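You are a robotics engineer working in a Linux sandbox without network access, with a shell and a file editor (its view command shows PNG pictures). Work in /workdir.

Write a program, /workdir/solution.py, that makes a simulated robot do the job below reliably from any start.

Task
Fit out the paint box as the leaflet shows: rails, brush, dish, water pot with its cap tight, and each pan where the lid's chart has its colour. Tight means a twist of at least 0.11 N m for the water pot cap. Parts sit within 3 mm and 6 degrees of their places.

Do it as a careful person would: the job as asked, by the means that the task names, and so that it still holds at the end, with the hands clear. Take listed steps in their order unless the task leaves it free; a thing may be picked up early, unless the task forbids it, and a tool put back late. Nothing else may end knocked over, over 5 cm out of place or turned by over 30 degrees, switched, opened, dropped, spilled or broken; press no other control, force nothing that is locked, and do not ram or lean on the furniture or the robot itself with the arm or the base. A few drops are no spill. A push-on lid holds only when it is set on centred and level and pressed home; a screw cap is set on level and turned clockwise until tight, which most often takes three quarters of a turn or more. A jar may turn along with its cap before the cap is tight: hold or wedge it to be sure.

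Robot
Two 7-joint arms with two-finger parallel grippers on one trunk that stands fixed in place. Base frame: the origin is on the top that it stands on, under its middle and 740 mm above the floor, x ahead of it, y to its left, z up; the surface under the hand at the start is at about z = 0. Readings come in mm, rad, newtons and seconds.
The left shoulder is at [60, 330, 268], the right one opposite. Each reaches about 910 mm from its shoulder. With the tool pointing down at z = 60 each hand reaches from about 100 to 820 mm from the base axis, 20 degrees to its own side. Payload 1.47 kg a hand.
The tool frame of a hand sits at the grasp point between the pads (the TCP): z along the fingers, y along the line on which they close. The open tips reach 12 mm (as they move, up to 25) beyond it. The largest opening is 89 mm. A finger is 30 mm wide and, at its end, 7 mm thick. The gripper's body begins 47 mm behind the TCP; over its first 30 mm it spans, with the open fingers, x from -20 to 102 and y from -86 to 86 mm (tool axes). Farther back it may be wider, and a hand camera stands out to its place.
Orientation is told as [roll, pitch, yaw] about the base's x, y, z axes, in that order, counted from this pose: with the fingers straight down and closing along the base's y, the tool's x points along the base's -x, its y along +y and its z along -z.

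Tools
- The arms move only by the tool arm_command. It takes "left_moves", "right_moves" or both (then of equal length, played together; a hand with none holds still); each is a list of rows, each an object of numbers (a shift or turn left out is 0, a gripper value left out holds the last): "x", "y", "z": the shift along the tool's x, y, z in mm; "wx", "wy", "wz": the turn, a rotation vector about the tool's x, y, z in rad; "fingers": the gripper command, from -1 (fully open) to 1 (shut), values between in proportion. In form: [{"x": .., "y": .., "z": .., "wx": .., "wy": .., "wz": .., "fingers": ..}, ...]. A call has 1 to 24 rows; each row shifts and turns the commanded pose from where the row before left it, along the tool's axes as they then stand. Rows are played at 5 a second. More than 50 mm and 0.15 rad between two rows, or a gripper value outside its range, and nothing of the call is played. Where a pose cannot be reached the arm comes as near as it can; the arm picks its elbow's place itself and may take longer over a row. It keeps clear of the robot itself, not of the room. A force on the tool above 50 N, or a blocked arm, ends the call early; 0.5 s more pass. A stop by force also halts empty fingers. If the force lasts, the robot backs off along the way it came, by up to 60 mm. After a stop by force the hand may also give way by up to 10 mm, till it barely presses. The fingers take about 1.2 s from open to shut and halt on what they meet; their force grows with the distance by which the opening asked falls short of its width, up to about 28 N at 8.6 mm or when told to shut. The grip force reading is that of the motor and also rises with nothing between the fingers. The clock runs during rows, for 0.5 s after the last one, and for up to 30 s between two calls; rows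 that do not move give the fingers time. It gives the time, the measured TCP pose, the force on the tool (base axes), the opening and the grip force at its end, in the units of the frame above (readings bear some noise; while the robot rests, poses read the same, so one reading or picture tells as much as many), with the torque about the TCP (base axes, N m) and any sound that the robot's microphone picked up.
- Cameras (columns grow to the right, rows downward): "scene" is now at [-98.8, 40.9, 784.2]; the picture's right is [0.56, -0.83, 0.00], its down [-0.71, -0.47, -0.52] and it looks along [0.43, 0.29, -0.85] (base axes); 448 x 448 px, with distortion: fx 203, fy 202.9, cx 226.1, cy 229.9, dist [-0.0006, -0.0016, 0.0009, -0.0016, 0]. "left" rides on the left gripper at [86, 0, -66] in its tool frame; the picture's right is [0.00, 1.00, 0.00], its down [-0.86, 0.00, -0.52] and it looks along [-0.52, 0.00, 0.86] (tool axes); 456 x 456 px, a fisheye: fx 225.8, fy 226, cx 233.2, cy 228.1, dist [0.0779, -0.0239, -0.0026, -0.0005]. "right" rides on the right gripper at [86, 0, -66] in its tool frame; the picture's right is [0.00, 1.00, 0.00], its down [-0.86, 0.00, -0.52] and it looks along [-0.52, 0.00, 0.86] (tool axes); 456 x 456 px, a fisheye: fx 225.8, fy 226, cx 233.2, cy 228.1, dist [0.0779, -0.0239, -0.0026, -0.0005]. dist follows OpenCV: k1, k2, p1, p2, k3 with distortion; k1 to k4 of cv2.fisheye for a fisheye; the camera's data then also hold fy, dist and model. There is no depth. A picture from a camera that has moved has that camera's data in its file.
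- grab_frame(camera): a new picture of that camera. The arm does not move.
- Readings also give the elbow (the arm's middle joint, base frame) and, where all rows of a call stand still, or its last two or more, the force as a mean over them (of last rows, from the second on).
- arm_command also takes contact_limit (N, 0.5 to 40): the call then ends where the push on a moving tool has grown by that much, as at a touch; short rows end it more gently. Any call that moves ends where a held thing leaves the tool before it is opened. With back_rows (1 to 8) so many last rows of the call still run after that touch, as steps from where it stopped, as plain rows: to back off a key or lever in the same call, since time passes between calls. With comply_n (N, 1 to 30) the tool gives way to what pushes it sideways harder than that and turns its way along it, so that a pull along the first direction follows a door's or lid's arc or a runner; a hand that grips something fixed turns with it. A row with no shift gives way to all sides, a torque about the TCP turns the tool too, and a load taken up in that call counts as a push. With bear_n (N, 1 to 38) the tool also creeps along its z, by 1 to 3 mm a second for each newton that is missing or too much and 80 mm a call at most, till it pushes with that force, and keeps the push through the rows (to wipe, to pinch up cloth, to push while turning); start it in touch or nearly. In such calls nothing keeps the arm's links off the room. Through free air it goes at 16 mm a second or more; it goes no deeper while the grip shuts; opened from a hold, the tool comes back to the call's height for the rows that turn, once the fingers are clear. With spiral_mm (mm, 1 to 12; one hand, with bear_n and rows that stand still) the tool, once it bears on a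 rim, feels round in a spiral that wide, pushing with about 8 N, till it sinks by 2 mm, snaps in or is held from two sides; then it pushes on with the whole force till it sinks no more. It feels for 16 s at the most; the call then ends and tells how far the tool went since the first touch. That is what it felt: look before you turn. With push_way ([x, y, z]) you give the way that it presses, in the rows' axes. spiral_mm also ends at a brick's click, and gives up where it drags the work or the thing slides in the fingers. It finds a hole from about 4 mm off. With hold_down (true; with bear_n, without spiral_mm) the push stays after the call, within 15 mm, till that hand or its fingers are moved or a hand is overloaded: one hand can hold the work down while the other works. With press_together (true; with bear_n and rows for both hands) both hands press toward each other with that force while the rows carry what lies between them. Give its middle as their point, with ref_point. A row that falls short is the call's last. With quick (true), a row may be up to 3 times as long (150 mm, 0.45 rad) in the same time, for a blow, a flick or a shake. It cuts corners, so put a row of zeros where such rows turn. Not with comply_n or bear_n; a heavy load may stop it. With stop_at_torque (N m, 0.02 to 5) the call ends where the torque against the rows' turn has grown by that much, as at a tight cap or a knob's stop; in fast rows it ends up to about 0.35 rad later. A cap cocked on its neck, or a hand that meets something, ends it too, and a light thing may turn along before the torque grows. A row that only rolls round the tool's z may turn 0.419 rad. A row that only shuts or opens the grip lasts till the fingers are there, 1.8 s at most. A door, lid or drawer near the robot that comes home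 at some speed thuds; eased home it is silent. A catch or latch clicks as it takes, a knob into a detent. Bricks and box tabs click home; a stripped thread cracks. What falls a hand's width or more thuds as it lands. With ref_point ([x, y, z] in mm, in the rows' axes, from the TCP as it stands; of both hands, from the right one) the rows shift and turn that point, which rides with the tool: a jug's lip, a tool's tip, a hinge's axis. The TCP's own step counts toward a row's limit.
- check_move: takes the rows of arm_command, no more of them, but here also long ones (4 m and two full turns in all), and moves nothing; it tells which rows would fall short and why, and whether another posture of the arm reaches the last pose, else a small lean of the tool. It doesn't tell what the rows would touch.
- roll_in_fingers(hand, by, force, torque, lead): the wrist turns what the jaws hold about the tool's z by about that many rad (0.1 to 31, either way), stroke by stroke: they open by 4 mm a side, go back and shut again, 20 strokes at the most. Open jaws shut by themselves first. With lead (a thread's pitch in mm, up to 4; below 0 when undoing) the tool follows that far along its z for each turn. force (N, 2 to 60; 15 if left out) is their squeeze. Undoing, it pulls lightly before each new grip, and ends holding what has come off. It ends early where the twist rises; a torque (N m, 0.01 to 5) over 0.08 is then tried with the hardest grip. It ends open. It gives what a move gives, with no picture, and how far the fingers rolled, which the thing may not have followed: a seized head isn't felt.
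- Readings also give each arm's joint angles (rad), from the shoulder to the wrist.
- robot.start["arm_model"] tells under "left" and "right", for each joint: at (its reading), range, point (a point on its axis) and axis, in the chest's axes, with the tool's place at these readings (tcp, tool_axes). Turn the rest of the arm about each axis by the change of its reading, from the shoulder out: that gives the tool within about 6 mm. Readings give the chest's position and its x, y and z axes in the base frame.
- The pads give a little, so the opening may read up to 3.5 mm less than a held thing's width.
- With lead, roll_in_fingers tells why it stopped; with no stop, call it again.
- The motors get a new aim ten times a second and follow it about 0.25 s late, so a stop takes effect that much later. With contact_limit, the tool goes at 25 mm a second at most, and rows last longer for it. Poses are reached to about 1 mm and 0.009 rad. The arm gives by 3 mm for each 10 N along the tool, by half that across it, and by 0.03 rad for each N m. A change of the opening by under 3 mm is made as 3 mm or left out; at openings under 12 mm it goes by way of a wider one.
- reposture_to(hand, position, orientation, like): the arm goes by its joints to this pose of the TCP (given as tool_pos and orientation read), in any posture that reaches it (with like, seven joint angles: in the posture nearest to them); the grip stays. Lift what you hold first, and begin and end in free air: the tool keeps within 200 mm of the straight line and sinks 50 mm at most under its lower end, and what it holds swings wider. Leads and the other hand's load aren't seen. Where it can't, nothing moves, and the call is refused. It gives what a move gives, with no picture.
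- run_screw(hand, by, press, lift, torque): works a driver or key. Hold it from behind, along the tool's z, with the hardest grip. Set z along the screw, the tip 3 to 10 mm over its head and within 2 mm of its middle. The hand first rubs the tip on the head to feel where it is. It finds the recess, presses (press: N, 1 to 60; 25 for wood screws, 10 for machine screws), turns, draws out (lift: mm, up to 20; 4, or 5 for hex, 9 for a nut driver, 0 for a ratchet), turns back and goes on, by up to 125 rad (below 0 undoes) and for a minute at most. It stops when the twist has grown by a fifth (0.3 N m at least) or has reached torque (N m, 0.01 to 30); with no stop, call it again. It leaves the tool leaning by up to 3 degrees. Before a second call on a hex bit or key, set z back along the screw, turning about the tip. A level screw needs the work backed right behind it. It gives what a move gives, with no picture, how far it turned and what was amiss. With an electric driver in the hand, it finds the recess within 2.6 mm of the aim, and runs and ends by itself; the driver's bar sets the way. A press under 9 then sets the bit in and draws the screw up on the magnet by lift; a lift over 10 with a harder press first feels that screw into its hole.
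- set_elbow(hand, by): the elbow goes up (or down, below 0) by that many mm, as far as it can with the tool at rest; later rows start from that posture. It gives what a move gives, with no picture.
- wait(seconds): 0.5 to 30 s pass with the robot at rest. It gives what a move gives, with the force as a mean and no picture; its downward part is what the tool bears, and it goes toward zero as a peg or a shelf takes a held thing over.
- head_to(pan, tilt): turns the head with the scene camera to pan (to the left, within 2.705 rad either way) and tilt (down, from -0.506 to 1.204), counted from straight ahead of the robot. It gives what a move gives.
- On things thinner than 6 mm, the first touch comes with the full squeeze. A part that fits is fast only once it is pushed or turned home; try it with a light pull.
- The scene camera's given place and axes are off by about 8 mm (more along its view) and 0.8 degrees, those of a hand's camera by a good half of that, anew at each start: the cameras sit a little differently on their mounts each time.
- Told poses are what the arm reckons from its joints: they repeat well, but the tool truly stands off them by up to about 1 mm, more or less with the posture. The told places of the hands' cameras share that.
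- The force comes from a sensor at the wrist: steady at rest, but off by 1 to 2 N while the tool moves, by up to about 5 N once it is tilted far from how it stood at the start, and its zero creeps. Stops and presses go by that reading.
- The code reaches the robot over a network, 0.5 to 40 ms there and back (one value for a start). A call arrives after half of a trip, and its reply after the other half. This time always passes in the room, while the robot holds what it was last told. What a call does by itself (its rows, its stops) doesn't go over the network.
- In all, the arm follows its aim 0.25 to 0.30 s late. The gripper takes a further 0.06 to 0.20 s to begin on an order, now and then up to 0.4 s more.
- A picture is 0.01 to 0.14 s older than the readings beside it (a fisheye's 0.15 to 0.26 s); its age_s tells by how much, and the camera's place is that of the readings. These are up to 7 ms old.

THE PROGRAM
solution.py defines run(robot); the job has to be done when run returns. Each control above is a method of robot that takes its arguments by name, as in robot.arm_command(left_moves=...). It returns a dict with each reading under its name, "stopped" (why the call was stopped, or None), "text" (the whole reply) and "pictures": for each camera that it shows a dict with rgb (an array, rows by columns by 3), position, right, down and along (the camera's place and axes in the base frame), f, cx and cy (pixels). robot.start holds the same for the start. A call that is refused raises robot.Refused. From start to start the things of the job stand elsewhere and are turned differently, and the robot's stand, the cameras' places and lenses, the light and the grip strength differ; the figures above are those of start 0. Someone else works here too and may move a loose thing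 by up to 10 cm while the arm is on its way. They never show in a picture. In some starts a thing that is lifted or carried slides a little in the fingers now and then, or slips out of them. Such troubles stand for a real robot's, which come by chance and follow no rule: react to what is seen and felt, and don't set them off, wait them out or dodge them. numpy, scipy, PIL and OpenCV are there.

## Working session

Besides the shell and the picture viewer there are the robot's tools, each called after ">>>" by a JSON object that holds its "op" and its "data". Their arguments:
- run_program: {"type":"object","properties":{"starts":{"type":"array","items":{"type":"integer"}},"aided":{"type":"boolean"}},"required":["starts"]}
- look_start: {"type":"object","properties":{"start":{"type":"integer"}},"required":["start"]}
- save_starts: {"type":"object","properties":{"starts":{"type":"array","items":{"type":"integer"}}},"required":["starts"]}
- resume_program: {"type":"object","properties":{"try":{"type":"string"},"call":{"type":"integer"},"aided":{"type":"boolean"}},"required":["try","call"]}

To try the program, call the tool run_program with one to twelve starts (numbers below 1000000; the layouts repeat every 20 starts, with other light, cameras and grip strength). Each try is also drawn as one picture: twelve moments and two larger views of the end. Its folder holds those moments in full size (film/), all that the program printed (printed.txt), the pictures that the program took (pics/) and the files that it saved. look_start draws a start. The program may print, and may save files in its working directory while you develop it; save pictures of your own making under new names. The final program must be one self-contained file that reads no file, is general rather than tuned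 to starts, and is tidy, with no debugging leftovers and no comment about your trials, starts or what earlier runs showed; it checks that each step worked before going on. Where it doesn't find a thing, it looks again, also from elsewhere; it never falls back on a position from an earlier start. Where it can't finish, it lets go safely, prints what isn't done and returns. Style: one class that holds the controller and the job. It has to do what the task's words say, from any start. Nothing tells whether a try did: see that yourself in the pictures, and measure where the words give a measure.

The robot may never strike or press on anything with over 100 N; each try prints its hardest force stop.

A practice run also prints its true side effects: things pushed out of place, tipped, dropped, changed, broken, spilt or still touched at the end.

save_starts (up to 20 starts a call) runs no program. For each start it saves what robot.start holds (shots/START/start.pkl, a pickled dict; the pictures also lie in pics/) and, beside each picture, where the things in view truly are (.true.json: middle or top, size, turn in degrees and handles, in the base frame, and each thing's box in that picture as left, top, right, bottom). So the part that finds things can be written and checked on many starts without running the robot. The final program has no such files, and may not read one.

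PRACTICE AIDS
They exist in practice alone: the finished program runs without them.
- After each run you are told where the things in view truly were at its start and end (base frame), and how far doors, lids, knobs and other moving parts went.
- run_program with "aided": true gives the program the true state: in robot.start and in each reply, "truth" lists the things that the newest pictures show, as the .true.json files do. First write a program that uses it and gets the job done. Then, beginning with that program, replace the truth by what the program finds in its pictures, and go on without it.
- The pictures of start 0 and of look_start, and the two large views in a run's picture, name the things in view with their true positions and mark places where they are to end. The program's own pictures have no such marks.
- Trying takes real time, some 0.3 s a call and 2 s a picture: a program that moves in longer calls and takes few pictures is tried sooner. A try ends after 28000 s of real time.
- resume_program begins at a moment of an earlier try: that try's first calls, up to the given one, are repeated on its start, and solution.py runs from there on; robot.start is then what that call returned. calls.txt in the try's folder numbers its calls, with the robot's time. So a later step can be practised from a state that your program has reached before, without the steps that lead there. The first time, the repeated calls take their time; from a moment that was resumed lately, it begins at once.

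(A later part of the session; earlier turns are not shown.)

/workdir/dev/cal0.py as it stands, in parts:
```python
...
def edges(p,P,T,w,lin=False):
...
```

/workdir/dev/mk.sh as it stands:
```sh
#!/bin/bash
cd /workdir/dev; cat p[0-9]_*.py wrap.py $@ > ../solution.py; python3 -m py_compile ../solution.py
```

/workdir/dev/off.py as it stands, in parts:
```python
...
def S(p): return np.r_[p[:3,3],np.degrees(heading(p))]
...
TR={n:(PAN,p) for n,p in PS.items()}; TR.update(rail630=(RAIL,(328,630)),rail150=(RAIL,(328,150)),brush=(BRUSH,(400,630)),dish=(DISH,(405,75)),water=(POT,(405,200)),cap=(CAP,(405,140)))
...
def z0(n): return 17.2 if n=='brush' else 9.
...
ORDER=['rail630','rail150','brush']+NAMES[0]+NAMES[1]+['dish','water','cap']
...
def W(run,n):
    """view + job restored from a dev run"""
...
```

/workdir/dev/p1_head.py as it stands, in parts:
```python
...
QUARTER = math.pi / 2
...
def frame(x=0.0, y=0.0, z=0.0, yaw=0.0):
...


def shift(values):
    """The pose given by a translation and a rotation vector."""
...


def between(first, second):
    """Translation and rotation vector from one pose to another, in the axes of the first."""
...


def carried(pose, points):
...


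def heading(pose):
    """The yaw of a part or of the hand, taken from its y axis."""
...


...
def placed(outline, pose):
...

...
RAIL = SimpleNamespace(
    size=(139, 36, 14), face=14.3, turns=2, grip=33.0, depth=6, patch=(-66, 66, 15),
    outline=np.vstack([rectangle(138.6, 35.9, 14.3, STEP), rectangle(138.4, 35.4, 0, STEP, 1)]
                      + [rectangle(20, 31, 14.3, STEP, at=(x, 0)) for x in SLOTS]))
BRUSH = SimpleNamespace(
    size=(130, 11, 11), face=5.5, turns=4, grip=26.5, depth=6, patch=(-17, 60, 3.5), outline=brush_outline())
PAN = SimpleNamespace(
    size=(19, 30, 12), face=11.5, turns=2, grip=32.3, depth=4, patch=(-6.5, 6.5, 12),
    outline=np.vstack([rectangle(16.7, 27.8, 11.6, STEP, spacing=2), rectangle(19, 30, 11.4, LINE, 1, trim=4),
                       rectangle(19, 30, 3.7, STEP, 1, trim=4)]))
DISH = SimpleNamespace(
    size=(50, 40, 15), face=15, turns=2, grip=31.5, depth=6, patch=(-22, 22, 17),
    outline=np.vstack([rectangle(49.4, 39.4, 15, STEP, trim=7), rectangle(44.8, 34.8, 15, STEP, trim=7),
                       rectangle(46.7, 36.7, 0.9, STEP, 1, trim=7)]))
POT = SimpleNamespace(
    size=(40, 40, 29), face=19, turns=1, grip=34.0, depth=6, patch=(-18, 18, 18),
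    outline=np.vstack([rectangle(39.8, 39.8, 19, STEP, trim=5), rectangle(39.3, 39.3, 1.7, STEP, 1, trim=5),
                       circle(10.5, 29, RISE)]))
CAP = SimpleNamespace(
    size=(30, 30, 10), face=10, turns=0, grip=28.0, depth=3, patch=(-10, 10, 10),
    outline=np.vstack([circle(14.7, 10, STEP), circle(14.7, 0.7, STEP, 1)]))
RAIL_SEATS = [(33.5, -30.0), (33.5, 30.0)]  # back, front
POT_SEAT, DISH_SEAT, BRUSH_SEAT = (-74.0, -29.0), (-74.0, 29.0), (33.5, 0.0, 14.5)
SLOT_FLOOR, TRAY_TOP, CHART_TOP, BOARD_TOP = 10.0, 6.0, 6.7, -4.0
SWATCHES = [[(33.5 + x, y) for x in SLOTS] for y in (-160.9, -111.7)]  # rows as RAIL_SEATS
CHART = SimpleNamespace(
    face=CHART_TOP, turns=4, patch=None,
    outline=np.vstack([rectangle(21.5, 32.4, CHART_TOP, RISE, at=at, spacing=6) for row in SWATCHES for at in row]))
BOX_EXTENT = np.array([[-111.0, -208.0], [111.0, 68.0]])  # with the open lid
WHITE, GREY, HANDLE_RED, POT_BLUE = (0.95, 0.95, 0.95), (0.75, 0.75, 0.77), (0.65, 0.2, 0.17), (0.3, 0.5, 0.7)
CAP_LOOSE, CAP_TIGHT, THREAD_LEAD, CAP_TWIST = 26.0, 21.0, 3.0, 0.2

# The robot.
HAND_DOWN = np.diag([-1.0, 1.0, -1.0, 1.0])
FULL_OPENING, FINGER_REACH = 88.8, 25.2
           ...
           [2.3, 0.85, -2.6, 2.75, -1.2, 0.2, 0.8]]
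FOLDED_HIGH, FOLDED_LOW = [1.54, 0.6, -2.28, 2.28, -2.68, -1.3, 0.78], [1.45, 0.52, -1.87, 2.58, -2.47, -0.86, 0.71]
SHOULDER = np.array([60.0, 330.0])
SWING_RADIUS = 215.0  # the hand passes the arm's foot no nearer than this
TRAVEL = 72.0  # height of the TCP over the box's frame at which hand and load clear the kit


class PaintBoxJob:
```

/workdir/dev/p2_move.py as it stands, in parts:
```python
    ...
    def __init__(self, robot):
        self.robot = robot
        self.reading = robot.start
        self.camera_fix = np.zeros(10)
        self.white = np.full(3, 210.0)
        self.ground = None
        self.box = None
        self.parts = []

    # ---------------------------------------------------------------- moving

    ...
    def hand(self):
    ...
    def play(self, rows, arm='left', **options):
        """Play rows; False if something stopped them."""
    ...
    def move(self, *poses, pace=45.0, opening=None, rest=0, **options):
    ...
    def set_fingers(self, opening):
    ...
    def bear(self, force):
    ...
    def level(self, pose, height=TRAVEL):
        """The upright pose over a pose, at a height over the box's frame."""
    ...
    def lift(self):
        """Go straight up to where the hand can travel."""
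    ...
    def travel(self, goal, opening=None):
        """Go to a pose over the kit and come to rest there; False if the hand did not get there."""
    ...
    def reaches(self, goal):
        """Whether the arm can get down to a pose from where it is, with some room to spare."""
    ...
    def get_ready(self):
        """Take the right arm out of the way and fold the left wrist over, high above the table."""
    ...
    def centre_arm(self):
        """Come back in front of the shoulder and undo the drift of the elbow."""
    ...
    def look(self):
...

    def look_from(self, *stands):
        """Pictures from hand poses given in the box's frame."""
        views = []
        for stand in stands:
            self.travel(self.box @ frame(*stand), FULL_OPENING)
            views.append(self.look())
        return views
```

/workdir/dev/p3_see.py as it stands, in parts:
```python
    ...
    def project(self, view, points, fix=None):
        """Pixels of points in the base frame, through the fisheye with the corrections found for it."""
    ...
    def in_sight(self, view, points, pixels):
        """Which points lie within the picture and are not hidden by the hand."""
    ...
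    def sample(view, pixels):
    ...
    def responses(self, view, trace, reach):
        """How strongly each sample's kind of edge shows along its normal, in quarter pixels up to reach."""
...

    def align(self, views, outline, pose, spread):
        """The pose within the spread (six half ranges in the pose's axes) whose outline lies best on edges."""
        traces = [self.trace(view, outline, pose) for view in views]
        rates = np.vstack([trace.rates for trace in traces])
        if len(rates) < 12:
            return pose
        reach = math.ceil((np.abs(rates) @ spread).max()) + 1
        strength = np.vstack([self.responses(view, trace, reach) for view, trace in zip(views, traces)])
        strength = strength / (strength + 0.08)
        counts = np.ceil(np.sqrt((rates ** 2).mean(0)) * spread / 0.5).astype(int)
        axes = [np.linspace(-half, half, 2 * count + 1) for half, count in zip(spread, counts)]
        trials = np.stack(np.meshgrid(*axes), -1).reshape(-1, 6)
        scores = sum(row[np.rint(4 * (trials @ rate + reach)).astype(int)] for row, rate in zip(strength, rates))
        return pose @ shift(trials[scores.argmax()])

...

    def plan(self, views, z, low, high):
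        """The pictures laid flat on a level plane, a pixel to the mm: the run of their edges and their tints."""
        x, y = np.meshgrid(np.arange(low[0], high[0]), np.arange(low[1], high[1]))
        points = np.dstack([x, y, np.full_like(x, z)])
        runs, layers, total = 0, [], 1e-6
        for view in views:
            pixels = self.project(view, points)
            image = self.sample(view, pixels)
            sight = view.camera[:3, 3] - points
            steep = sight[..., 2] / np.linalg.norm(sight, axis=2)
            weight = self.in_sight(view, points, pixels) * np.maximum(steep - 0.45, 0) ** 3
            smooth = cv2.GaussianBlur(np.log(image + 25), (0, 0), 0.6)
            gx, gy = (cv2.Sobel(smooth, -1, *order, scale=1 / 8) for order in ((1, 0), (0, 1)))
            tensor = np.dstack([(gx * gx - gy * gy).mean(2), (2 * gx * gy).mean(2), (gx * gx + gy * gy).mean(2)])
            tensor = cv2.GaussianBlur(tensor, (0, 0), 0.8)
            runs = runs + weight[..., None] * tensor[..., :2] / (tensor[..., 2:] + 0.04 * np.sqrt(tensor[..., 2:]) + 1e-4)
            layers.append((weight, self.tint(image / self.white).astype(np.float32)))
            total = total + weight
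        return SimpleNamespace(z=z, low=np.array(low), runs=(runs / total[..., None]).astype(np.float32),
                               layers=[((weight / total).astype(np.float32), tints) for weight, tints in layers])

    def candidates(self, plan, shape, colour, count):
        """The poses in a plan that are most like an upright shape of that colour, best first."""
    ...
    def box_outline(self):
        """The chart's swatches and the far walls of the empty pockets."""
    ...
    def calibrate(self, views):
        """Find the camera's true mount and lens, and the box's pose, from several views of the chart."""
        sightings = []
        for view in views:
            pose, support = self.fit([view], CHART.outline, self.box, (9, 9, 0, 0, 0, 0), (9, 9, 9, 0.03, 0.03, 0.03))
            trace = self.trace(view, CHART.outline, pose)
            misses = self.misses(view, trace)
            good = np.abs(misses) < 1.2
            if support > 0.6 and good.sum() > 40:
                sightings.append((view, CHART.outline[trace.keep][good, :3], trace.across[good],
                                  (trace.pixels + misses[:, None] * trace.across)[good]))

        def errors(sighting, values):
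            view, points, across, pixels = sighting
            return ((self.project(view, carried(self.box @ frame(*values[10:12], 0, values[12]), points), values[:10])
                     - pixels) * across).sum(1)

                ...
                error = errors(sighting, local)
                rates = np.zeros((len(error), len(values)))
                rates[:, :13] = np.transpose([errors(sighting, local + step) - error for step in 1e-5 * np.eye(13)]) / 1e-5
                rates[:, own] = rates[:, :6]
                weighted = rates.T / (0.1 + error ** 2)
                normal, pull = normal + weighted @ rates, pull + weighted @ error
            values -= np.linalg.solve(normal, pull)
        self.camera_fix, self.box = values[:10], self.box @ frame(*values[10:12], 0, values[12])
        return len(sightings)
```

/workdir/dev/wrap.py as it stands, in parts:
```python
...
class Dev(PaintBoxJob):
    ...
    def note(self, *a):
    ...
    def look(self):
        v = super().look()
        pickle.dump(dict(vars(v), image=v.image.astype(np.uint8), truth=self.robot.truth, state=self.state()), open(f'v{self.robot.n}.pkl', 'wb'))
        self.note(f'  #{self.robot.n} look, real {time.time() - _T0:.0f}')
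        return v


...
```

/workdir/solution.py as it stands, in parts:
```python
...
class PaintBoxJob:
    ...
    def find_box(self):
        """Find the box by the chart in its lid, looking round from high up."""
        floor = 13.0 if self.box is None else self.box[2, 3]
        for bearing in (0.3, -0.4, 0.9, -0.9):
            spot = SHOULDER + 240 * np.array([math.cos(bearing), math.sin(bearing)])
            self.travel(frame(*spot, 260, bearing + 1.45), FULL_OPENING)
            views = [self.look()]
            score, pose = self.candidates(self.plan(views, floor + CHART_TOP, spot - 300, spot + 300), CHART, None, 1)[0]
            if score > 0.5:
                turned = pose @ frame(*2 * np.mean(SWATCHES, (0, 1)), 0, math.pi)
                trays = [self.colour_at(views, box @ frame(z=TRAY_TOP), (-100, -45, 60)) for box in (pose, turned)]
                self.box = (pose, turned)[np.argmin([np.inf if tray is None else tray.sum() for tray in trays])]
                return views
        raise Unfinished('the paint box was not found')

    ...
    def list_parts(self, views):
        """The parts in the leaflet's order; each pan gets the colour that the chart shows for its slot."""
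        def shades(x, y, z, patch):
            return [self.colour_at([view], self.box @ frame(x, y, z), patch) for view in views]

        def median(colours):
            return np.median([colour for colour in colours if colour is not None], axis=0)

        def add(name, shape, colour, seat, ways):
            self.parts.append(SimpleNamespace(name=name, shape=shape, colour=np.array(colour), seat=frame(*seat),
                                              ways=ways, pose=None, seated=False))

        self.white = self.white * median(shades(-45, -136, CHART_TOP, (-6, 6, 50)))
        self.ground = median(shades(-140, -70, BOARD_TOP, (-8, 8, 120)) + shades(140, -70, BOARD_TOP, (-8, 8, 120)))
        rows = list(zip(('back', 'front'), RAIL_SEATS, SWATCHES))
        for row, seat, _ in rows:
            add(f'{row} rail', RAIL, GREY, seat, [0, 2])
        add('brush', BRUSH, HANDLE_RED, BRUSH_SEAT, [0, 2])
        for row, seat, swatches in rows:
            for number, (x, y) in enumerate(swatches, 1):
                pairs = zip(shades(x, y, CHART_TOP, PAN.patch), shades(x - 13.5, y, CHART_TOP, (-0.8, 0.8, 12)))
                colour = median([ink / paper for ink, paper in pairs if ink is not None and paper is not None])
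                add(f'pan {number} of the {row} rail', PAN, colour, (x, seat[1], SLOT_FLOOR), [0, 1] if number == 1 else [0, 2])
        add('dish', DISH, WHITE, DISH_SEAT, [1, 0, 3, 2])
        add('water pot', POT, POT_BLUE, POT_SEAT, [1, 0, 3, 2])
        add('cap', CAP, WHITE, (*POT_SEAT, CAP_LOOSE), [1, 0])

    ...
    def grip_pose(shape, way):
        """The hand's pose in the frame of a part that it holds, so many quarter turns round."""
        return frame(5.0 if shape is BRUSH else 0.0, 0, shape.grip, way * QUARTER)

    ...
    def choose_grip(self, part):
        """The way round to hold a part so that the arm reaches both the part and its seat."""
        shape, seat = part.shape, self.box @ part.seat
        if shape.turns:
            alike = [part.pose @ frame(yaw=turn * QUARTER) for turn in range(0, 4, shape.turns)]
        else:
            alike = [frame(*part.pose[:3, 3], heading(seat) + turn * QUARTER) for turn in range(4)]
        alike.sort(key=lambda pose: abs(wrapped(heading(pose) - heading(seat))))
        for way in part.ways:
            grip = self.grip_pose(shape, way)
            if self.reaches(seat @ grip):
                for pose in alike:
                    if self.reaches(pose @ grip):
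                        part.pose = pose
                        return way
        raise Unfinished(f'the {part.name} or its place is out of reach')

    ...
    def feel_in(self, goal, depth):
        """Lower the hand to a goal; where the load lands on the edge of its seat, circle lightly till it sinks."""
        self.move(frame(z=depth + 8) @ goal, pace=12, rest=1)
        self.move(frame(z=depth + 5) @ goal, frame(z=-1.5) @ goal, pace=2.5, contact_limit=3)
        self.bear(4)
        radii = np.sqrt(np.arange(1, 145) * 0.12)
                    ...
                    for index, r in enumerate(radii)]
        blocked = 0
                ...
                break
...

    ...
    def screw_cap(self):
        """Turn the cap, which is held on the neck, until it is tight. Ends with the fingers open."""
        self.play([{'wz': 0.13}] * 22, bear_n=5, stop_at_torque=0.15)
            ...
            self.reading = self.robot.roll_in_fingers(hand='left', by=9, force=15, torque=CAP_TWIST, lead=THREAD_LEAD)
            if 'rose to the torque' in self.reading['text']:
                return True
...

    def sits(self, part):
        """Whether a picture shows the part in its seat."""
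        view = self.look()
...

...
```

View /workdir/pics/v.png

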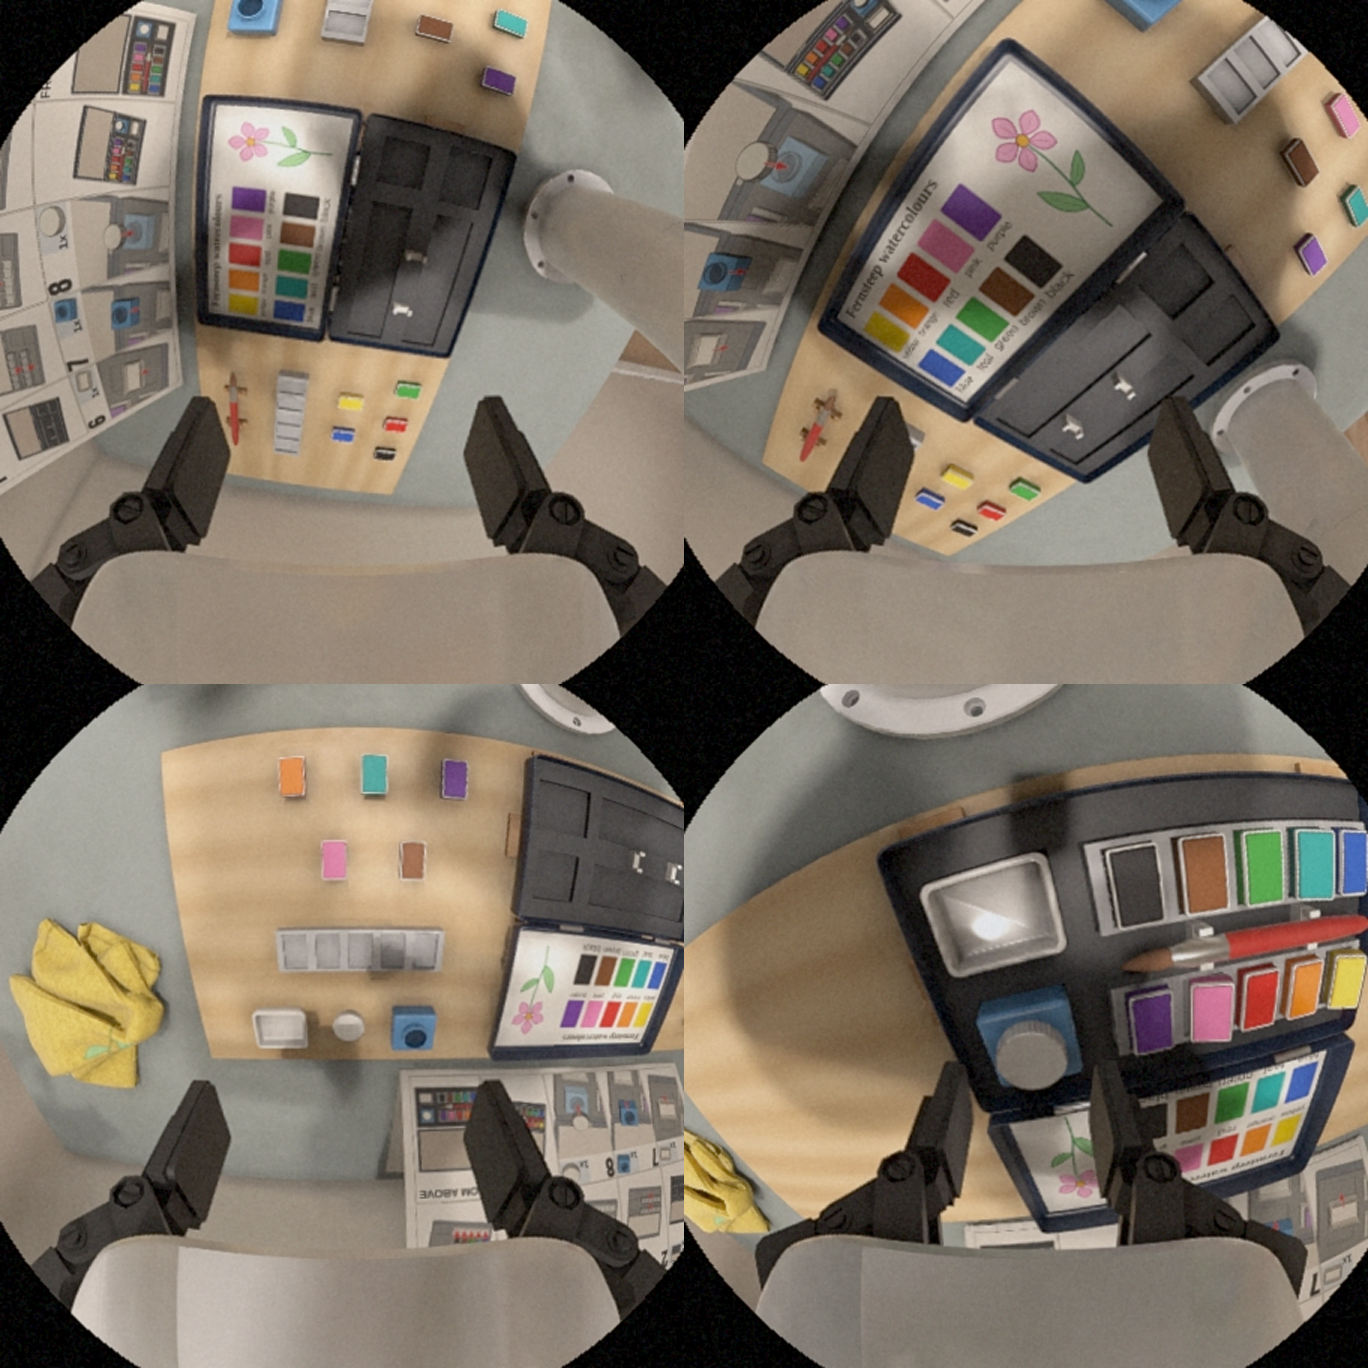

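```bash
cd /workdir/dev; cp p4_job.py old_p4.txt; cat > p4_job.py <<'EOF'

    # ---------------------------------------------------------------- finding

    def find_box(self):
        """Find the box by the chart in its lid, looking round from high up. Returns the picture that shows it."""
        floor = -TABLE_TOP if self.box is None else self.box[2, 3]
        for bearing in (0.3, -0.4, 0.9, -0.9):
            spot = SHOULDER + 240 * np.array([math.cos(bearing), math.sin(bearing)])
            self.travel(frame(*spot, 260, bearing + 1.45))
            view = self.look()
            plan = self.plan([view], floor + CHART_TOP, spot - 300, spot + 300)
            score, pose = self.candidates(plan, CHART, None, 1)[0]
            if score > 0.5:
                both = pose, pose @ frame(*2 * np.mean(SWATCHES, (0, 1)), 0, math.pi)
                trays = [self.colour_at(view, box @ frame(z=TRAY_TOP), (-100, -45, 60)) for box in both]
                self.box = both[np.argmin([np.inf if tray is None else tray.sum() for tray in trays])]
                return view
        raise RuntimeError('the paint box was not found')

    def see_box(self, view):
        """Keep track of the box's pose; False if this picture does not show it where it stood."""
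        pose, _ = self.fit(view, self.box_outline(), self.box, (5, 5, 0, 0, 0, 0), (5, 5, 0.7, 0, 0, 0.01))
        _, support = self.fit(view, CHART.outline, pose, (0, 0, 0, 0, 0, 0))
        self.note('box', pose, support)
        if support < 0.6:
            return False
        x, y, _, _, _, yaw = between(self.box, pose)
        trust = 1.0 if math.hypot(x, y) > 2.5 else 0.5
        self.box = self.box @ frame(trust * x, trust * y, 0, trust * yaw)
        return True

    def study_box(self):
        """Calibrate the camera on the chart, feel how high the tray stands, then list the parts and find them."""
        self.set_fingers(FULL_OPENING)
        near = [self.find_box()] + self.look_from(CHART_STANDS)
        for _ in range(2):
            self.calibrate(near)
        floor = self.box @ frame(*RAIL_SEATS[0], FINGER_REACH)
        if self.move(frame(z=-15) @ floor, pace=4, opening=12, contact_limit=3):
            raise RuntimeError('the tray was not felt')
        self.bear(3)
        self.box[2, 3] = self.hand[2, 3] - FINGER_REACH
        self.centre_arm()
        far = self.look_from(BOARD_STANDS)
        for _ in range(2):
            self.calibrate(near + far)
        self.white = self.white * self.shade(near[:1] + far, -45, -136, CHART_TOP, (-6, 6, 50))
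        self.ground = np.max([self.shade(near[:1] + far, x, -70, BOARD_TOP, (-15, 15, 120)) for x in (-160, 160)], 0)
        self.list_parts(near)
        self.survey(far, self.parts, [BOARD_TOP])
        self.survey(far, [part for part in self.parts if part.shape is BRUSH], [BOARD_TOP, BRUSH_REST])
        self.note('fix', self.camera_fix * [1, 1, 1, 1e3, 1e3, 1e3, 100, 1, 1, 100], self.box, self.white, self.ground)

    def shade(self, views, x, y, z, patch):
        """The colour of a patch given in the box's frame; NaN if none of the views shows it."""
        colours = [self.colour_at(view, self.box @ frame(x, y, z), patch) for view in views]
        return np.median([colour for colour in colours if colour is not None] or [[np.nan] * 3], axis=0)

    def list_parts(self, views):
        """The parts in the leaflet's order; each pan gets the colour that the chart shows for its slot."""
        def add(name, shape, colour, seat, ways, base=None):
            self.parts.append(SimpleNamespace(
                name=name, shape=shape, colour=np.array(colour), seat=frame(*seat), ways=ways, base=base,
                pose=None, way=0, held=None, fumbles=[0] * 4, seated=False, trouble='not begun'))
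            return self.parts[-1]

        rails = [add(f'{row} rail', RAIL, GREY, seat, [0, 2]) for row, seat in zip(('back', 'front'), RAIL_SEATS)]
        add('brush', BRUSH, HANDLE_RED, BRUSH_SEAT, [0, 2])
        for rail, swatches in zip(rails, SWATCHES):
            for number, (x, y) in enumerate(swatches, 1):
                inks = [self.shade([view], x, y, CHART_TOP, PAN.patch)
                        / self.shade([view], x - 13.5, y, CHART_TOP, (-0.8, 0.8, 12)) for view in views]
                add(f'pan {number} of the {rail.name}', PAN, np.nanmedian(inks, axis=0),
                    (x, rail.seat[1, 3], SLOT_FLOOR), [0, 1] if number == 1 else [0, 2], rail)
        add('dish', DISH, WHITE, DISH_SEAT, [1, 0, 3, 2])
        pot = add('water pot', POT, POT_BLUE, POT_SEAT, [1, 0, 3, 2])
        add('cap', CAP, WHITE, (*POT_SEAT, CAP_TIGHT), [1, 0], pot)

    def over_box(self, pose, margin=0.0):
        spot = between(self.box, pose)[:2]
        return bool(np.all((spot > BOX_EXTENT[0] - margin) & (spot < BOX_EXTENT[1] + margin)))

    def on_board(self, part):
        height = part.pose[2, 3] - self.box[2, 3]
        rests = (BOARD_TOP, BRUSH_REST) if part.shape is BRUSH else (BOARD_TOP,)
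        return not self.over_box(part.pose) and any(abs(height - rest) < 1 for rest in rests)

    def rate(self, view, part, pose, spread=3.0):
        """Fit a part near a pose: its pose there, and how surely it is that part (0 to 1; NaN if out of sight)."""
        shape = part.shape
        turn = 1.5 * spread / max(shape.size) if shape.turns else 0
        pose, support = self.fit(view, shape.outline, pose, (spread, spread, 0, 0, 0, turn))
        length, width = np.add(shape.size[:2], 50) / 2
        seen = self.colour_at(view, pose @ frame(z=shape.face), shape.patch)
        around = self.colour_at(view, pose, (-length, length, width))
        if seen is None or around is None:
            return pose, np.nan
        rivals = [other.colour for other in self.parts if other.shape is shape and not other.seated]
        colours = np.array([part.colour] + rivals)
        gaps = np.linalg.norm(self.tint(colours) - self.tint(seen), axis=1) / 0.15
        if not self.over_box(pose, 20) and np.linalg.norm(self.tint(around) - self.tint(self.ground)) < 0.1:
            lightness = np.linalg.norm(seen) * self.ground.sum() / around.sum()  # the board tells the light
            gaps = np.hypot(gaps, np.log((lightness + 0.2) / (np.linalg.norm(colours, axis=1) + 0.2)) / 0.6)
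        return pose, support * math.exp(gaps.min() ** 2 - 1.25 * gaps[0] ** 2)

    def blocks(self, part):
        """The box and the other parts as blocks: the pose of the underside and the size of each."""
        blocks = [(self.box @ frame(x, y, TABLE_TOP - 1), (length, width, top - TABLE_TOP + 1))
                  for x, y, length, width, top in BOX_BLOCKS]
        return blocks + [(self.box @ other.seat if other.seated else other.pose, other.shape.size)
                         for other in self.parts if other is not part and other.pose is not None]

    def buried(self, part, points):
        """The share of these points that lie within anything but this part."""
        inside = [np.all(np.abs(carried(np.linalg.inv(pose), points) - [0, 0, size[2] / 2]) < np.divide(size, 2), -1)
                  for pose, size in self.blocks(part)]
        return np.any(inside, axis=0).mean()

    def search(self, views, parts, heights, low, high):
        """Look for parts that rest at these heights between two corners, and note the poses of those that show."""
        plans = {}
        for part in parts:
            best, part.pose = 0.0, None
            for height in heights:
                z = self.box[2, 3] + height + part.shape.face
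                if z not in plans:
                    plans[z] = self.plan(views, z, low, high)
                for score, pose in self.candidates(plans[z], part.shape, part.colour, 8):
                    if score < 0.15 or self.buried(part, pose[:3, 3] + [0, 0, 4]):
                        continue
                    ratings = [self.rate(view, part, pose) for view in views if self.faces(view, pose)]
                    ratings = [rating for rating in ratings if not np.isnan(rating[1])]
                    sureness = np.mean([rating[1] for rating in ratings] or [0])
                    merit = sureness * score * (1.15 if height == BOARD_TOP else 1)
                    self.note('   cand', part.name, score, pose, [r[1] for r in ratings]) if sureness > .3 else None
                    if sureness > 0.4 and merit > best:
                        best, part.pose = merit, max(ratings, key=lambda rating: rating[1])[0]

    @staticmethod
    def faces(view, pose):
        sight = view.camera[:3, 3] - pose[:3, 3]
        return sight[2] > np.linalg.norm(sight[:2])

    def survey(self, views, parts, heights):
        corners = carried(self.box, np.array([[x, y, 0] for x in (-430, 430) for y in (-240, 120)]))[:, :2]
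        self.search(views, parts, heights, corners.min(0), corners.max(0))

    def find(self, part):
        """Look for a part all over the board and the box, and once more from other places if need be."""
        for aside in (0, 30):
            self.centre_arm()
            views = self.look_from(np.add(BOARD_STANDS + TRAY_STANDS, [aside, -aside, 0, 0]))
            self.survey(views, [part], ANY_HEIGHT)
            if part.pose is not None:
                return
        raise RuntimeError('not found')

    # ---------------------------------------------------------------- handling

    @staticmethod
    def grip_pose(shape, way):
        """The hand's pose in the frame of a part that it holds, so many quarter turns round."""
        return frame(5.0 if shape is BRUSH else 0.0, 0, shape.grip, way * QUARTER)

    @staticmethod
    def width(shape, way):
        return shape.size[1 - way % 2]

    def choose_grip(self, part):
        """Settle which way round to hold a part: within reach, clear of other things, and fit for its seat."""
        shape, seat = part.shape, self.box @ part.seat
        if shape.turns:
            alike = [part.pose @ frame(yaw=turn * QUARTER) for turn in range(0, 4, shape.turns)]
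        else:
            alike = [frame(*part.pose[:3, 3], heading(seat) + turn * QUARTER) for turn in range(4)]
        options = []
        for pose in alike:
            for way in (way for way in range(4) if self.width(shape, way) < 70):
                beside = self.width(shape, way) / 2 + np.array([3, 7, 11])
                x, y = np.meshgrid([-12, 0, 12], np.r_[beside, -beside])
                tips = carried(pose @ self.grip_pose(shape, way), np.dstack([x, y, 0 * x + 1 - FINGER_REACH]))
                cost = 100 * self.buried(part, tips) + 4 * part.fumbles[way]
                cost += (part.ways.index(way) if way in part.ways else 6) + abs(between(pose, seat)[5]) / 4
                options.append((cost, way, pose))
        for _, way, pose in sorted(options, key=lambda option: option[0]):
            grip = self.grip_pose(shape, way)
            if way in part.ways and not self.reaches(seat @ grip):
                part.ways.remove(way)
                if not part.ways:
                    raise RuntimeError('its place is out of reach')
                return self.choose_grip(part)
            if self.reaches(pose @ grip):
                part.pose, part.way = pose, way
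                return None
        raise RuntimeError('out of reach')

    def approach(self, part):
        """Hover over a part, following it if it has been moved; True once it is seen to lie still under the hand."""
        if part.pose is None:
            self.find(part)
        self.centre_arm()
        for _ in range(5):
            self.choose_grip(part)
            expected = part.pose
            self.travel(self.level(expected @ self.grip_pose(part.shape, part.way)),
                        self.width(part.shape, part.way) + (9 if self.on_board(part) else 5))
            view = self.look()
            part.pose, sureness = self.rate(view, part, expected, 4)
            self.note('hover', part.pose, sureness, part.way)
            if not sureness > 0.4:
                heights = {BOARD_TOP, expected[2, 3] - self.box[2, 3]}
                self.search([view], [part], heights, expected[:2, 3] - 150, expected[:2, 3] + 150)
                if part.pose is None:
                    return False
            elif np.linalg.norm(between(expected, part.pose)[:2]) < 3:
                return True
        return False

    def holds(self, part):
        return abs(self.opening - self.width(part.shape, part.way)) < 3.5

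    def see_held(self, view, part):
        """Note where a part sits along the fingers. Returns how far off that is from where it was thought to sit,
        and the share of its outline that shows there."""
        outline = placed(part.shape.outline, frame(yaw=heading(part.held)))
        expected = self.hand @ frame(*part.held[:3, 3])
        pose, support = self.fit(view, outline, expected, (12, 0, 0, 0, 0, 0), (0, 1, 0.3, 0, 0.003, 0.01))
        along = between(expected, pose)[0]
        part.held = frame(along) @ part.held
        self.note('held', part.held, along, support)
        return abs(along), support

    def let_go(self, part):
        """Open just enough to clear the part, and lift the hand."""
        if part.held is not None:
            pose = self.hand @ part.held
            part.pose = frame(*pose[:3, 3], heading(pose)) if self.opening > 5 else None
        part.held = None
        self.set_fingers(self.opening + 3.6)
        self.lift()

    def pick(self, part):
        """Take the part that lies under the hand. Returns how well it shows between the fingers; 0 if it was missed."""
        goal = part.pose @ self.grip_pose(part.shape, part.way)
        if self.on_board(part):
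            self.move(frame(z=24) @ goal, pace=15)
        self.move(goal, pace=5, contact_limit=4)
        if self.hand[2, 3] < goal[2, 3] + 2:
            self.set_fingers(0)
            if self.holds(part):
                along, _, below = between(self.hand, part.pose)[:3]
                part.held = frame(along, 0, below, -part.way * QUARTER)  # the fingers centre and square it
                off, support = self.see_held(self.look(), part)
                if off < 6 or not self.on_board(part):
                    self.lift()
                    return max(support, 0.1)
            self.let_go(part)
        part.fumbles[part.way] += 1
        self.lift()
        return 0.0

    def set_aside(self, part):
        """Put a held part down on a free spot of the board."""
        self.lift()
        if self.holds(part) and self.spare is not None:
            self.travel(self.spare)
        if self.holds(part):
            self.move(self.level(self.hand, TABLE_TOP + part.shape.grip), pace=4, contact_limit=3)
        self.let_go(part)
        if part.pose is not None and part.shape is not BRUSH:
            part.pose[2, 3] = self.box[2, 3] + BOARD_TOP

    def feel_in(self, goal, depth):
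        """Lower the hand to a goal; where the load lands on the edge of its seat, circle lightly till it sinks."""
        self.move(frame(z=depth + 8) @ goal, pace=12, rest=1)
        self.move(frame(z=depth + 5) @ goal, frame(z=-1.5) @ goal, pace=2.5, contact_limit=3)
        self.bear(4)
        radii = np.sqrt(np.arange(1, 121) * 0.1)
        circling = [frame(r * math.cos(r * 9), r * math.sin(r * 9)) @ goal @ frame(yaw=0.008 * math.sin(index))
                    for index, r in enumerate(radii)]
        blocked = 0
        for first in range(0, len(circling), 12):
            above = self.hand[2, 3] - goal[2, 3]
            if above < depth / 2 or above > depth + 3 or blocked == 3 or self.opening < 5:
                break
            poses = [frame(z=above) @ pose for pose in circling[first:first + 12]]
            blocked = 0 if self.move(*poses, pace=1.0, bear_n=4, contact_limit=5) else blocked + 1
            if blocked:
                self.bear(4)
        if self.hand[2, 3] < goal[2, 3] + depth:
            self.bear(7)
        self.note('felt', between(goal, self.hand))
        return self.hand[2, 3] < goal[2, 3] + depth / 2

    def put(self, part, shown):
        """Carry a part to its seat and set it in; False if it slid on the way or was not felt to sink home."""
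        seat = part.seat @ frame(z=CAP_LOOSE - CAP_TIGHT if part.shape is CAP else 0)
        for _ in range(3):
            self.travel(self.level(self.box @ seat @ np.linalg.inv(part.held)))
            if not self.holds(part):
                self.note('LOST')
                return False
            view = self.look()
            if self.see_box(view):
                slid, support = self.see_held(view, part)
                if slid > 2 or support < 0.55 * shown:
                    self.note('SLID')
                    return False
                return self.feel_in(self.box @ seat @ np.linalg.inv(part.held), part.shape.depth) and self.holds(part)
            self.see_box(self.find_box())
            self.centre_arm()
        raise RuntimeError('its place could not be seen')

    def screw_cap(self):
        """Turn the cap, which is held on the neck, until it is tight. Ends with the fingers open."""
        self.play([{'wz': 0.13}] * 22, bear_n=5, stop_at_torque=0.15)
        for _ in range(3):
            self.reading = self.robot.roll_in_fingers(hand='left', by=9, force=15, torque=CAP_TWIST, lead=THREAD_LEAD)
            if 'rose to the torque' in self.reading['text']:
                return True
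        return False

    def sits(self, view, part):
        """Whether a picture shows the part in its seat."""
        seat = self.box @ part.seat
        part.pose, sureness = self.rate(view, part, seat, 4)
        error = between(seat, part.pose)
        self.note('sits', error, sureness, part.name)
        return sureness > 0.3 and np.linalg.norm(error[:2]) < 2.4 and abs(error[5]) < 0.08

    def install(self, part):
        """Bring a part to its seat, starting afresh whenever a step does not work out."""
        self.note('=====', part.name, part.pose, part.colour)
        if part.base is not None and not part.base.seated:
            raise RuntimeError(f'the {part.base.name} is not in')
        for _ in range(10):
            shown = self.approach(part) and self.pick(part)
            if not shown:
                continue
            square = self.on_board(part) and part.way in part.ways
            if square:
                self.spare = self.level(self.hand)
            if not (square and self.put(part, shown)):
                self.set_aside(part)
                continue
            fast = part.shape is not CAP or self.screw_cap()
            self.let_go(part)
            view = self.look()
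            self.see_box(view)
            if self.sits(view, part) and fast:
                part.seated = True
                return
        raise RuntimeError('it would not go in')

    def inspect(self):
        """Look over the box for anything that has left its seat again."""
        self.centre_arm()
        views = self.look_from(TRAY_STANDS)
        for view in views:
            self.see_box(view)
        for part in self.parts:
            if part.seated and not any(self.sits(view, part) for view in views):
                part.seated, part.pose, part.trouble = False, None, 'it has left its place'

    def fit_out(self):
        """Install the parts in the leaflet's order, and go over those that need it again."""
        for _ in range(3):
            for part in self.parts:
                try:
                    if not part.seated:
                        self.install(part)
                except (RuntimeError, self.robot.Refused) as trouble:
                    part.trouble = str(trouble)
                    self.note('TROUBLE', trouble)
                    if part.held is not None:
                        self.set_aside(part)
            self.inspect()
            if all(part.seated for part in self.parts):
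                return

    def run(self):
        try:
            self.get_ready()
            self.study_box()
            self.fit_out()
        except (RuntimeError, self.robot.Refused) as trouble:
            print(f'Stopped: {trouble}.')
        if self.box is not None:
            self.lift()
            self.move(self.level(self.hand, 200), opening=FULL_OPENING)
        missing = [f'{part.name} ({part.trouble})' for part in self.parts if not part.seated]
        if missing or not self.parts:
            print('Not done:', ', '.join(missing) or 'all of the job')
        else:
            print('The paint box is fitted out and the cap is tight.')


def run(robot):
    PaintBoxJob(robot).run()
EOF
python3 - <<'EOF'
import re
s=open('p1_head.py').read()
s=s.replace("SLOT_FLOOR, TRAY_TOP, CHART_TOP, BOARD_TOP = 10.0, 6.0, 6.7, -4.0",
"SLOT_FLOOR, TRAY_TOP, CHART_TOP, BRUSH_REST, BOARD_TOP, TABLE_TOP = 10.0, 6.0, 6.7, 4.2, -4.0, -13.0\nANY_HEIGHT = [TABLE_TOP, -8.5, BOARD_TOP, 0.0, BRUSH_REST, CHART_TOP, SLOT_FLOOR, 14.0, 18.0, 22.0, 26.0]")
s=s.replace("""# with the open lid
""","""# with the open lid
BOX_BLOCKS = [(0, 0, 222, 136, 0), (0, -138, 222, 140, CHART_TOP),  # floors and walls: middle, extent, top
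              (-110, -70, 4, 276, 21), (110, -70, 4, 276, 21), (0, 67, 222, 4, 21), (0, -70, 222, 10, 21),
              (0, -207, 222, 4, 21)]
""")
s=s.replace("""clear the kit
""","""clear the kit
# Where the hand stands to take pictures: x, y, z and yaw in the box's frame.
CHART_STANDS = [(0, -100, 140, 0.7), (33, -115, TRAVEL, QUARTER), (50, -136, TRAVEL, 0), (33, -150, TRAVEL, -QUARTER),
                (*RAIL_SEATS[0], TRAVEL, 0)]
BOARD_STANDS = [(-190, -72, 185, 0), (-250, -97, 205, -QUARTER), (250, -97, 205, -QUARTER), (290, -72, 185, 0)]
TRAY_STANDS = [(70, -90, 120, -QUARTER), (55, -10, 130, 0)]
""")
s=s.replace("[1.45, 0.52, -1.87, 2.58, -2.47, -0.86, 0.71]","[1.58, 0.5, -1.87, 2.55, -2.49, -0.86, 0.78]")
open('p1_head.py','w').write(s)
s=open('p2_move.py').read()
s=s.replace("        self.parts = []\n","        self.parts = []\n        self.spare = None  # a pose of the hand over a spot that it has cleared\n")
s=s.replace("def look_from(self, *stands)","def look_from(self, stands)")
open('p2_move.py','w').write(s)
s=open('p3_see.py').read()
a=s.index("    def align("); b=s.index("    def plan(")
s=s[:a]+'''    def align(self, view, outline, pose, spread):
        """The pose within the spread (six half ranges in the pose's axes) whose outline lies best on edges."""
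        trace = self.trace(view, outline, pose)
        if len(trace.rates) < 12:
            return pose
        reach = math.ceil((np.abs(trace.rates) @ spread).max()) + 1
        strength = self.responses(view, trace, reach)
        counts = np.ceil(np.sqrt((trace.rates ** 2).mean(0)) * spread / 0.5).astype(int)
        axes = [np.linspace(-half, half, 2 * count + 1) for half, count in zip(spread, counts)]
        trials = np.stack(np.meshgrid(*axes), -1).reshape(-1, 6)
        scores = sum(row[np.rint(4 * (trials @ rate + reach)).astype(int)]
                     for row, rate in zip(strength / (strength + 0.08), trace.rates))
        return pose @ shift(trials[scores.argmax()])

    def fit(self, view, outline, pose, spread, slack=(0, 0, 0, 0, 0, 0)):
        """Align an outline and refine its pose; slack frees further axes a little in the refinement alone.
        Returns the pose and the share of the outline that lies on edges."""
        start = pose = self.align(view, outline, pose, np.array(spread, float))
        stiffness = np.diag(1 / (np.maximum(spread, slack) + 1e-6) ** 2)
        for _ in range(4):
            trace = self.trace(view, outline, pose)
            if len(trace.rates) < 12:
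                return pose, 0.0
            misses = self.misses(view, trace)
            found = np.isfinite(misses)
            rates, misses = trace.rates[found], misses[found]
            weighted = rates.T / (0.5 + 2 * misses ** 2)
            step = np.linalg.solve(weighted @ rates + stiffness, weighted @ misses + stiffness @ between(pose, start))
            pose = pose @ shift(step)
        return pose, float((np.abs(misses - rates @ step) < 0.8).sum() / len(found))

    @staticmethod
    def tint(colours):
        """Colours with the light's strength taken out."""
        colours = np.asarray(colours) + 0.02
        return colours / np.linalg.norm(colours, axis=-1, keepdims=True)

    def colour_at(self, view, pose, patch):
        """The median colour of a level patch (x from, x to, half width), white balanced; None if out of sight."""
        x, y = np.meshgrid(np.linspace(patch[0], patch[1], 9), np.linspace(-patch[2], patch[2], 9))
        points = carried(pose, np.dstack([x, y, 0 * x]))
        pixels = self.project(view, points)
        colours = self.sample(view, pixels)[self.in_sight(view, points, pixels)]
        return np.median(colours, axis=0) / self.white if len(colours) > 20 else None

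'''+s[b:]
s=s.replace("self.fit([view],","self.fit(view,")
s=s.replace("""        def errors(sighting""","""        if len(sightings) < 3:
            raise RuntimeError('the chart could not be measured')

        def errors(sighting""").replace("\n\n        if len(sightings) < 3","\n        if len(sightings) < 3").replace("        return len(sightings)\n","")
open('p3_see.py','w').write(s.rstrip('\n')+'\n')
s=open('wrap.py').read()
s=s.replace("""        self.note(f'  #{self.robot.n} look, real {time.time() - _T0:.0f}')
""","""        near = sorted(self.robot.truth or [], key=lambda t: np.linalg.norm(self.hand[:3, 3] - [0, 0, 25] - t['centre']))[:1]
        self.note(f'  #{self.robot.n} look, real {time.time() - _T0:.0f}', *[(t['name'], carried(np.linalg.inv(self.hand), np.array(t['centre'])), t['centre'], t['yaw'], t['tilt']) for t in near])
""")
open('wrap.py','w').write(s)
EOF
./mk.sh; cat > /tmp/a.py <<'EOF'
from off import *
for run in ('015_start22','015_start21'):
  j,_=W(run,36); j.parts=[]; j.white=np.full(3,210.)
  near=[W(run,n)[1] for n in (8,10,12,14,16,18)]; far=[W(run,n)[1] for n in (24,26,28,30)]
  j.white = j.white * j.shade(near[:1] + far, -45, -136, CHART_TOP, (-6, 6, 50))
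  j.ground = np.max([j.shade(near[:1] + far, x, -70, BOARD_TOP, (-15, 15, 120)) for x in (-160, 160)], 0)
  print(j.white,j.ground); j.list_parts(near)
  j.note=lambda *a:print(a[1],round(a[2],2),S(a[3]),np.array(a[4]))
  t=time.time(); j.survey(far,j.parts,[BOARD_TOP]); j.survey(far,[j.parts[2]],[BOARD_TOP,BRUSH_REST]); print(time.time()-t)
  print([(n,(S(p.pose)[:3]-[*TR[n][1],z0(n)]).round().tolist()) for p,n in zip(j.parts,ORDER) if np.abs(S(p.pose)[:3]-[*TR[n][1],z0(n)]).max()>1.5])
EOF
python3 - < /tmp/a.py
```

```text
[211.16 202.98 190.8 ] [0.71 0.62 0.45]
back rail 0.58 [328.26 628.95   9.    89.13] [0.93 0.95]
back rail 0.53 [327.26 149.95   9.    89.13] [0.86 0.87]
back rail 0.41 [328.26 655.95   9.    89.13] [0.66 0.69]
back rail 0.4 [327.26 602.95   9.    89.13] [0.68 0.68]
back rail 0.38 [327.26 122.95   9.    89.13] [0.67 0.66]
back rail 0.38 [327.26 175.95   9.    89.13] [0.66 0.62]
back rail 0.28 [327.26 575.95   9.    89.13] [0.56 0.51]
front rail 0.53 [327.26 149.95   9.    89.13] [0.86 0.87]
front rail 0.38 [327.26 122.95   9.    89.13] [0.67 0.66]
front rail 0.38 [327.26 175.95   9.    89.13] [0.66 0.62]
brush 0.53 [404.26 631.45   9.    90.95] [0.57 0.84]
brush 0.43 [404.26 647.45   9.    90.95] [0.44 0.57]
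brush 0.4 [404.26 674.45   9.   -90.8 ] [0.47 0.53]
brush 0.4 [403.26 616.45   9.    90.95] [0.4  0.64]
brush 0.28 [404.26 690.45   9.   -90.8 ] [0.27 0.54]
brush 0.25 [404.26 601.45   9.    90.95] [0.33 0.54]
pan 1 of the back rail 0.6 [189.26 219.95   8.9   91.67] [0.76 0.84]
pan 2 of the back rail 0.54 [254.26 129.95   8.9   91.67] [0.76 0.74]
pan 3 of the back rail 0.48 [190.26 619.95   8.9   91.67] [0.74 0.78]
pan 4 of the back rail 0.47 [190.26  99.95   8.9   91.67] [0.95 0.67]
pan 5 of the back rail 0.58 [255.26 589.95   8.9   91.67] [0.73 0.85]
pan 1 of the front rail 0.8 [189.26 679.95   8.9   91.67] [0.99 0.98]
pan 2 of the front rail 0.7 [254.26 189.95   8.9   91.67] [0.93 0.9 ]
pan 2 of the front rail 0.22 [231.26 504.95   8.9   91.67] [0.52 0.19]
pan 2 of the front rail 0.21 [434.26  84.95   8.9   -0.  ] [0.36 0.4 ]
pan 2 of the front rail 0.2 [387.26 666.95   8.9   -0.  ] [0.49 0.28]
pan 2 of the front rail 0.2 [389.26 596.95   8.9   11.46] [0.32 0.35]
pan 3 of the front rail 0.45 [190.26 559.95   8.9   91.67] [0.66 0.84]
pan 4 of the front rail 0.59 [190.26 159.95   8.9   91.67] [0.95 0.76]
pan 5 of the front rail 0.77 [255.26 649.95   8.9   91.67] [0.99 0.97]
dish 0.64 [404.26  74.95   9.    86.93] [0.85 0.47]
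water pot 0.51 [405.26 199.95   9.    -0.  ] [0.87 0.92]
cap 0.69 [404.26 139.95   9.    -0.  ] [0.95 0.89]
cap 0.38 [192.26 479.95   9.    -0.  ] [0.44 0.45]
brush 0.53 [404.26 631.45   9.    90.95] [0.57 0.84]
brush 0.43 [404.26 647.45   9.    90.95] [0.44 0.57]
brush 0.4 [404.26 674.45   9.   -90.8 ] [0.47 0.53]
brush 0.4 [403.26 616.45   9.    90.95] [0.4  0.64]
brush 0.28 [404.26 690.45   9.   -90.8 ] [0.27 0.54]
brush 0.25 [404.26 601.45   9.    90.95] [0.33 0.54]
brush 0.57 [400.26 630.45  17.2   90.95] [0.53 0.93]
brush 0.43 [400.26 646.45  17.2   90.95] [0.44 0.58]
brush 0.4 [400.26 673.45  17.2  -90.8 ] [0.49 0.54]
brush 0.38 [400.26 614.45  17.2   90.95] [0.38 0.65]
brush 0.29 [399.29 688.45  17.2  -87.16] [0.31 0.47]
brush 0.23 [399.29 599.45  17.2   87.31] [0.31 0.55]
22.081648349761963
[('brush', [3.0, -1.0, -8.0])]
[243.07 224.02 199.52] [0.69 0.58 0.44]
back rail 0.53 [328.01 629.82   9.    89.13] [0.88 0.96]
back rail 0.5 [328.01 149.82   9.    89.13] [0.87 0.87]
back rail 0.38 [328.01 656.82   9.    89.13] [0.66 0.7 ]
back rail 0.37 [328.01 603.82   9.    89.13] [0.65 0.68]
back rail 0.36 [328.01 176.82   9.    89.13] [0.65 0.65]
back rail 0.35 [328.01 123.82   9.    89.13] [0.62 0.66]
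front rail 0.5 [328.01 149.82   9.    89.13] [0.87 0.87]
front rail 0.36 [328.01 176.82   9.    89.13] [0.65 0.65]
front rail 0.35 [328.01 123.82   9.    89.13] [0.62 0.66]
brush 0.51 [404.   632.32   9.    90.95] [0.45 0.77]
brush 0.42 [404.   648.32   9.    90.95] [0.45 0.65]
brush 0.4 [404.   675.32   9.   -90.8 ] [0.44 0.54]
brush 0.37 [403.   617.32   9.    90.95] [0.39 0.56]
brush 0.28 [404.   691.32   9.   -90.8 ] [0.34 0.5 ]
brush 0.24 [404.   602.32   9.    90.95] [0.36 0.48]
pan 1 of the back rail 0.57 [189.01 220.82   8.9   91.67] [0.67 0.87]
pan 2 of the back rail 0.53 [255.01 129.82   8.9   91.67] [0.76 0.69]
pan 3 of the back rail 0.46 [189.01 620.82   8.9   91.67] [0.66 0.7 ]
pan 4 of the back rail 0.47 [190.01 100.82   8.9   91.67] [0.79 0.7 ]
pan 5 of the back rail 0.55 [255.01 590.82   8.9   91.67] [0.77 0.82]
pan 1 of the front rail 0.78 [189.01 680.82   8.9   91.67] [0.99 0.72]
pan 2 of the front rail 0.59 [254.01 190.82   8.9   91.67] [0.83 0.86]
pan 2 of the front rail 0.2 [231.01 270.82   8.9   91.67] [0.46 0.47]
pan 2 of the front rail 0.18 [391.01 578.82   8.9   68.75] [0.25 0.39]
pan 2 of the front rail 0.18 [390.01 599.82   8.9  171.89] [0.36 0.44]
pan 3 of the front rail 0.44 [189.01 560.82   8.9   91.67] [0.68 0.72]
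pan 4 of the front rail 0.62 [190.01 159.82   8.9   91.67] [0.88 0.87]
pan 5 of the front rail 0.71 [254.01 650.82   8.9   91.67] [0.99 0.95]
dish 0.62 [405.01  76.82   9.    86.93] [0.84 0.44]
water pot 0.49 [405.01 199.82   9.    -0.  ] [0.8  0.88]
cap 0.73 [405.01 140.82   9.    -0.  ] [0.95 0.94]
cap 0.32 [191.01 480.82   9.    -0.  ] [0.44 0.39]
brush 0.51 [404.   632.32   9.    90.95] [0.45 0.77]
brush 0.42 [404.   648.32   9.    90.95] [0.45 0.65]
brush 0.4 [404.   675.32   9.   -90.8 ] [0.44 0.54]
brush 0.37 [403.   617.32   9.    90.95] [0.39 0.56]
brush 0.28 [404.   691.32   9.   -90.8 ] [0.34 0.5 ]
brush 0.24 [404.   602.32   9.    90.95] [0.36 0.48]
brush 0.54 [400.   630.32  17.2   90.95] [0.46 0.85]
brush 0.43 [400.   646.32  17.2   90.95] [0.51 0.63]
brush 0.39 [400.   675.32  17.2  -90.8 ] [0.45 0.55]
brush 0.36 [399.   660.32  17.2  -90.8 ] [0.38 0.51]
brush 0.35 [400.   614.32  17.2   90.95] [0.37 0.58]
brush 0.27 [399.03 690.32  17.2  -87.16] [0.28 0.45]
brush 0.21 [400.   598.32  17.2   90.95] [0.24 0.44]
22.81949496269226
[('brush', [3.0, -0.0, -8.0])]
```

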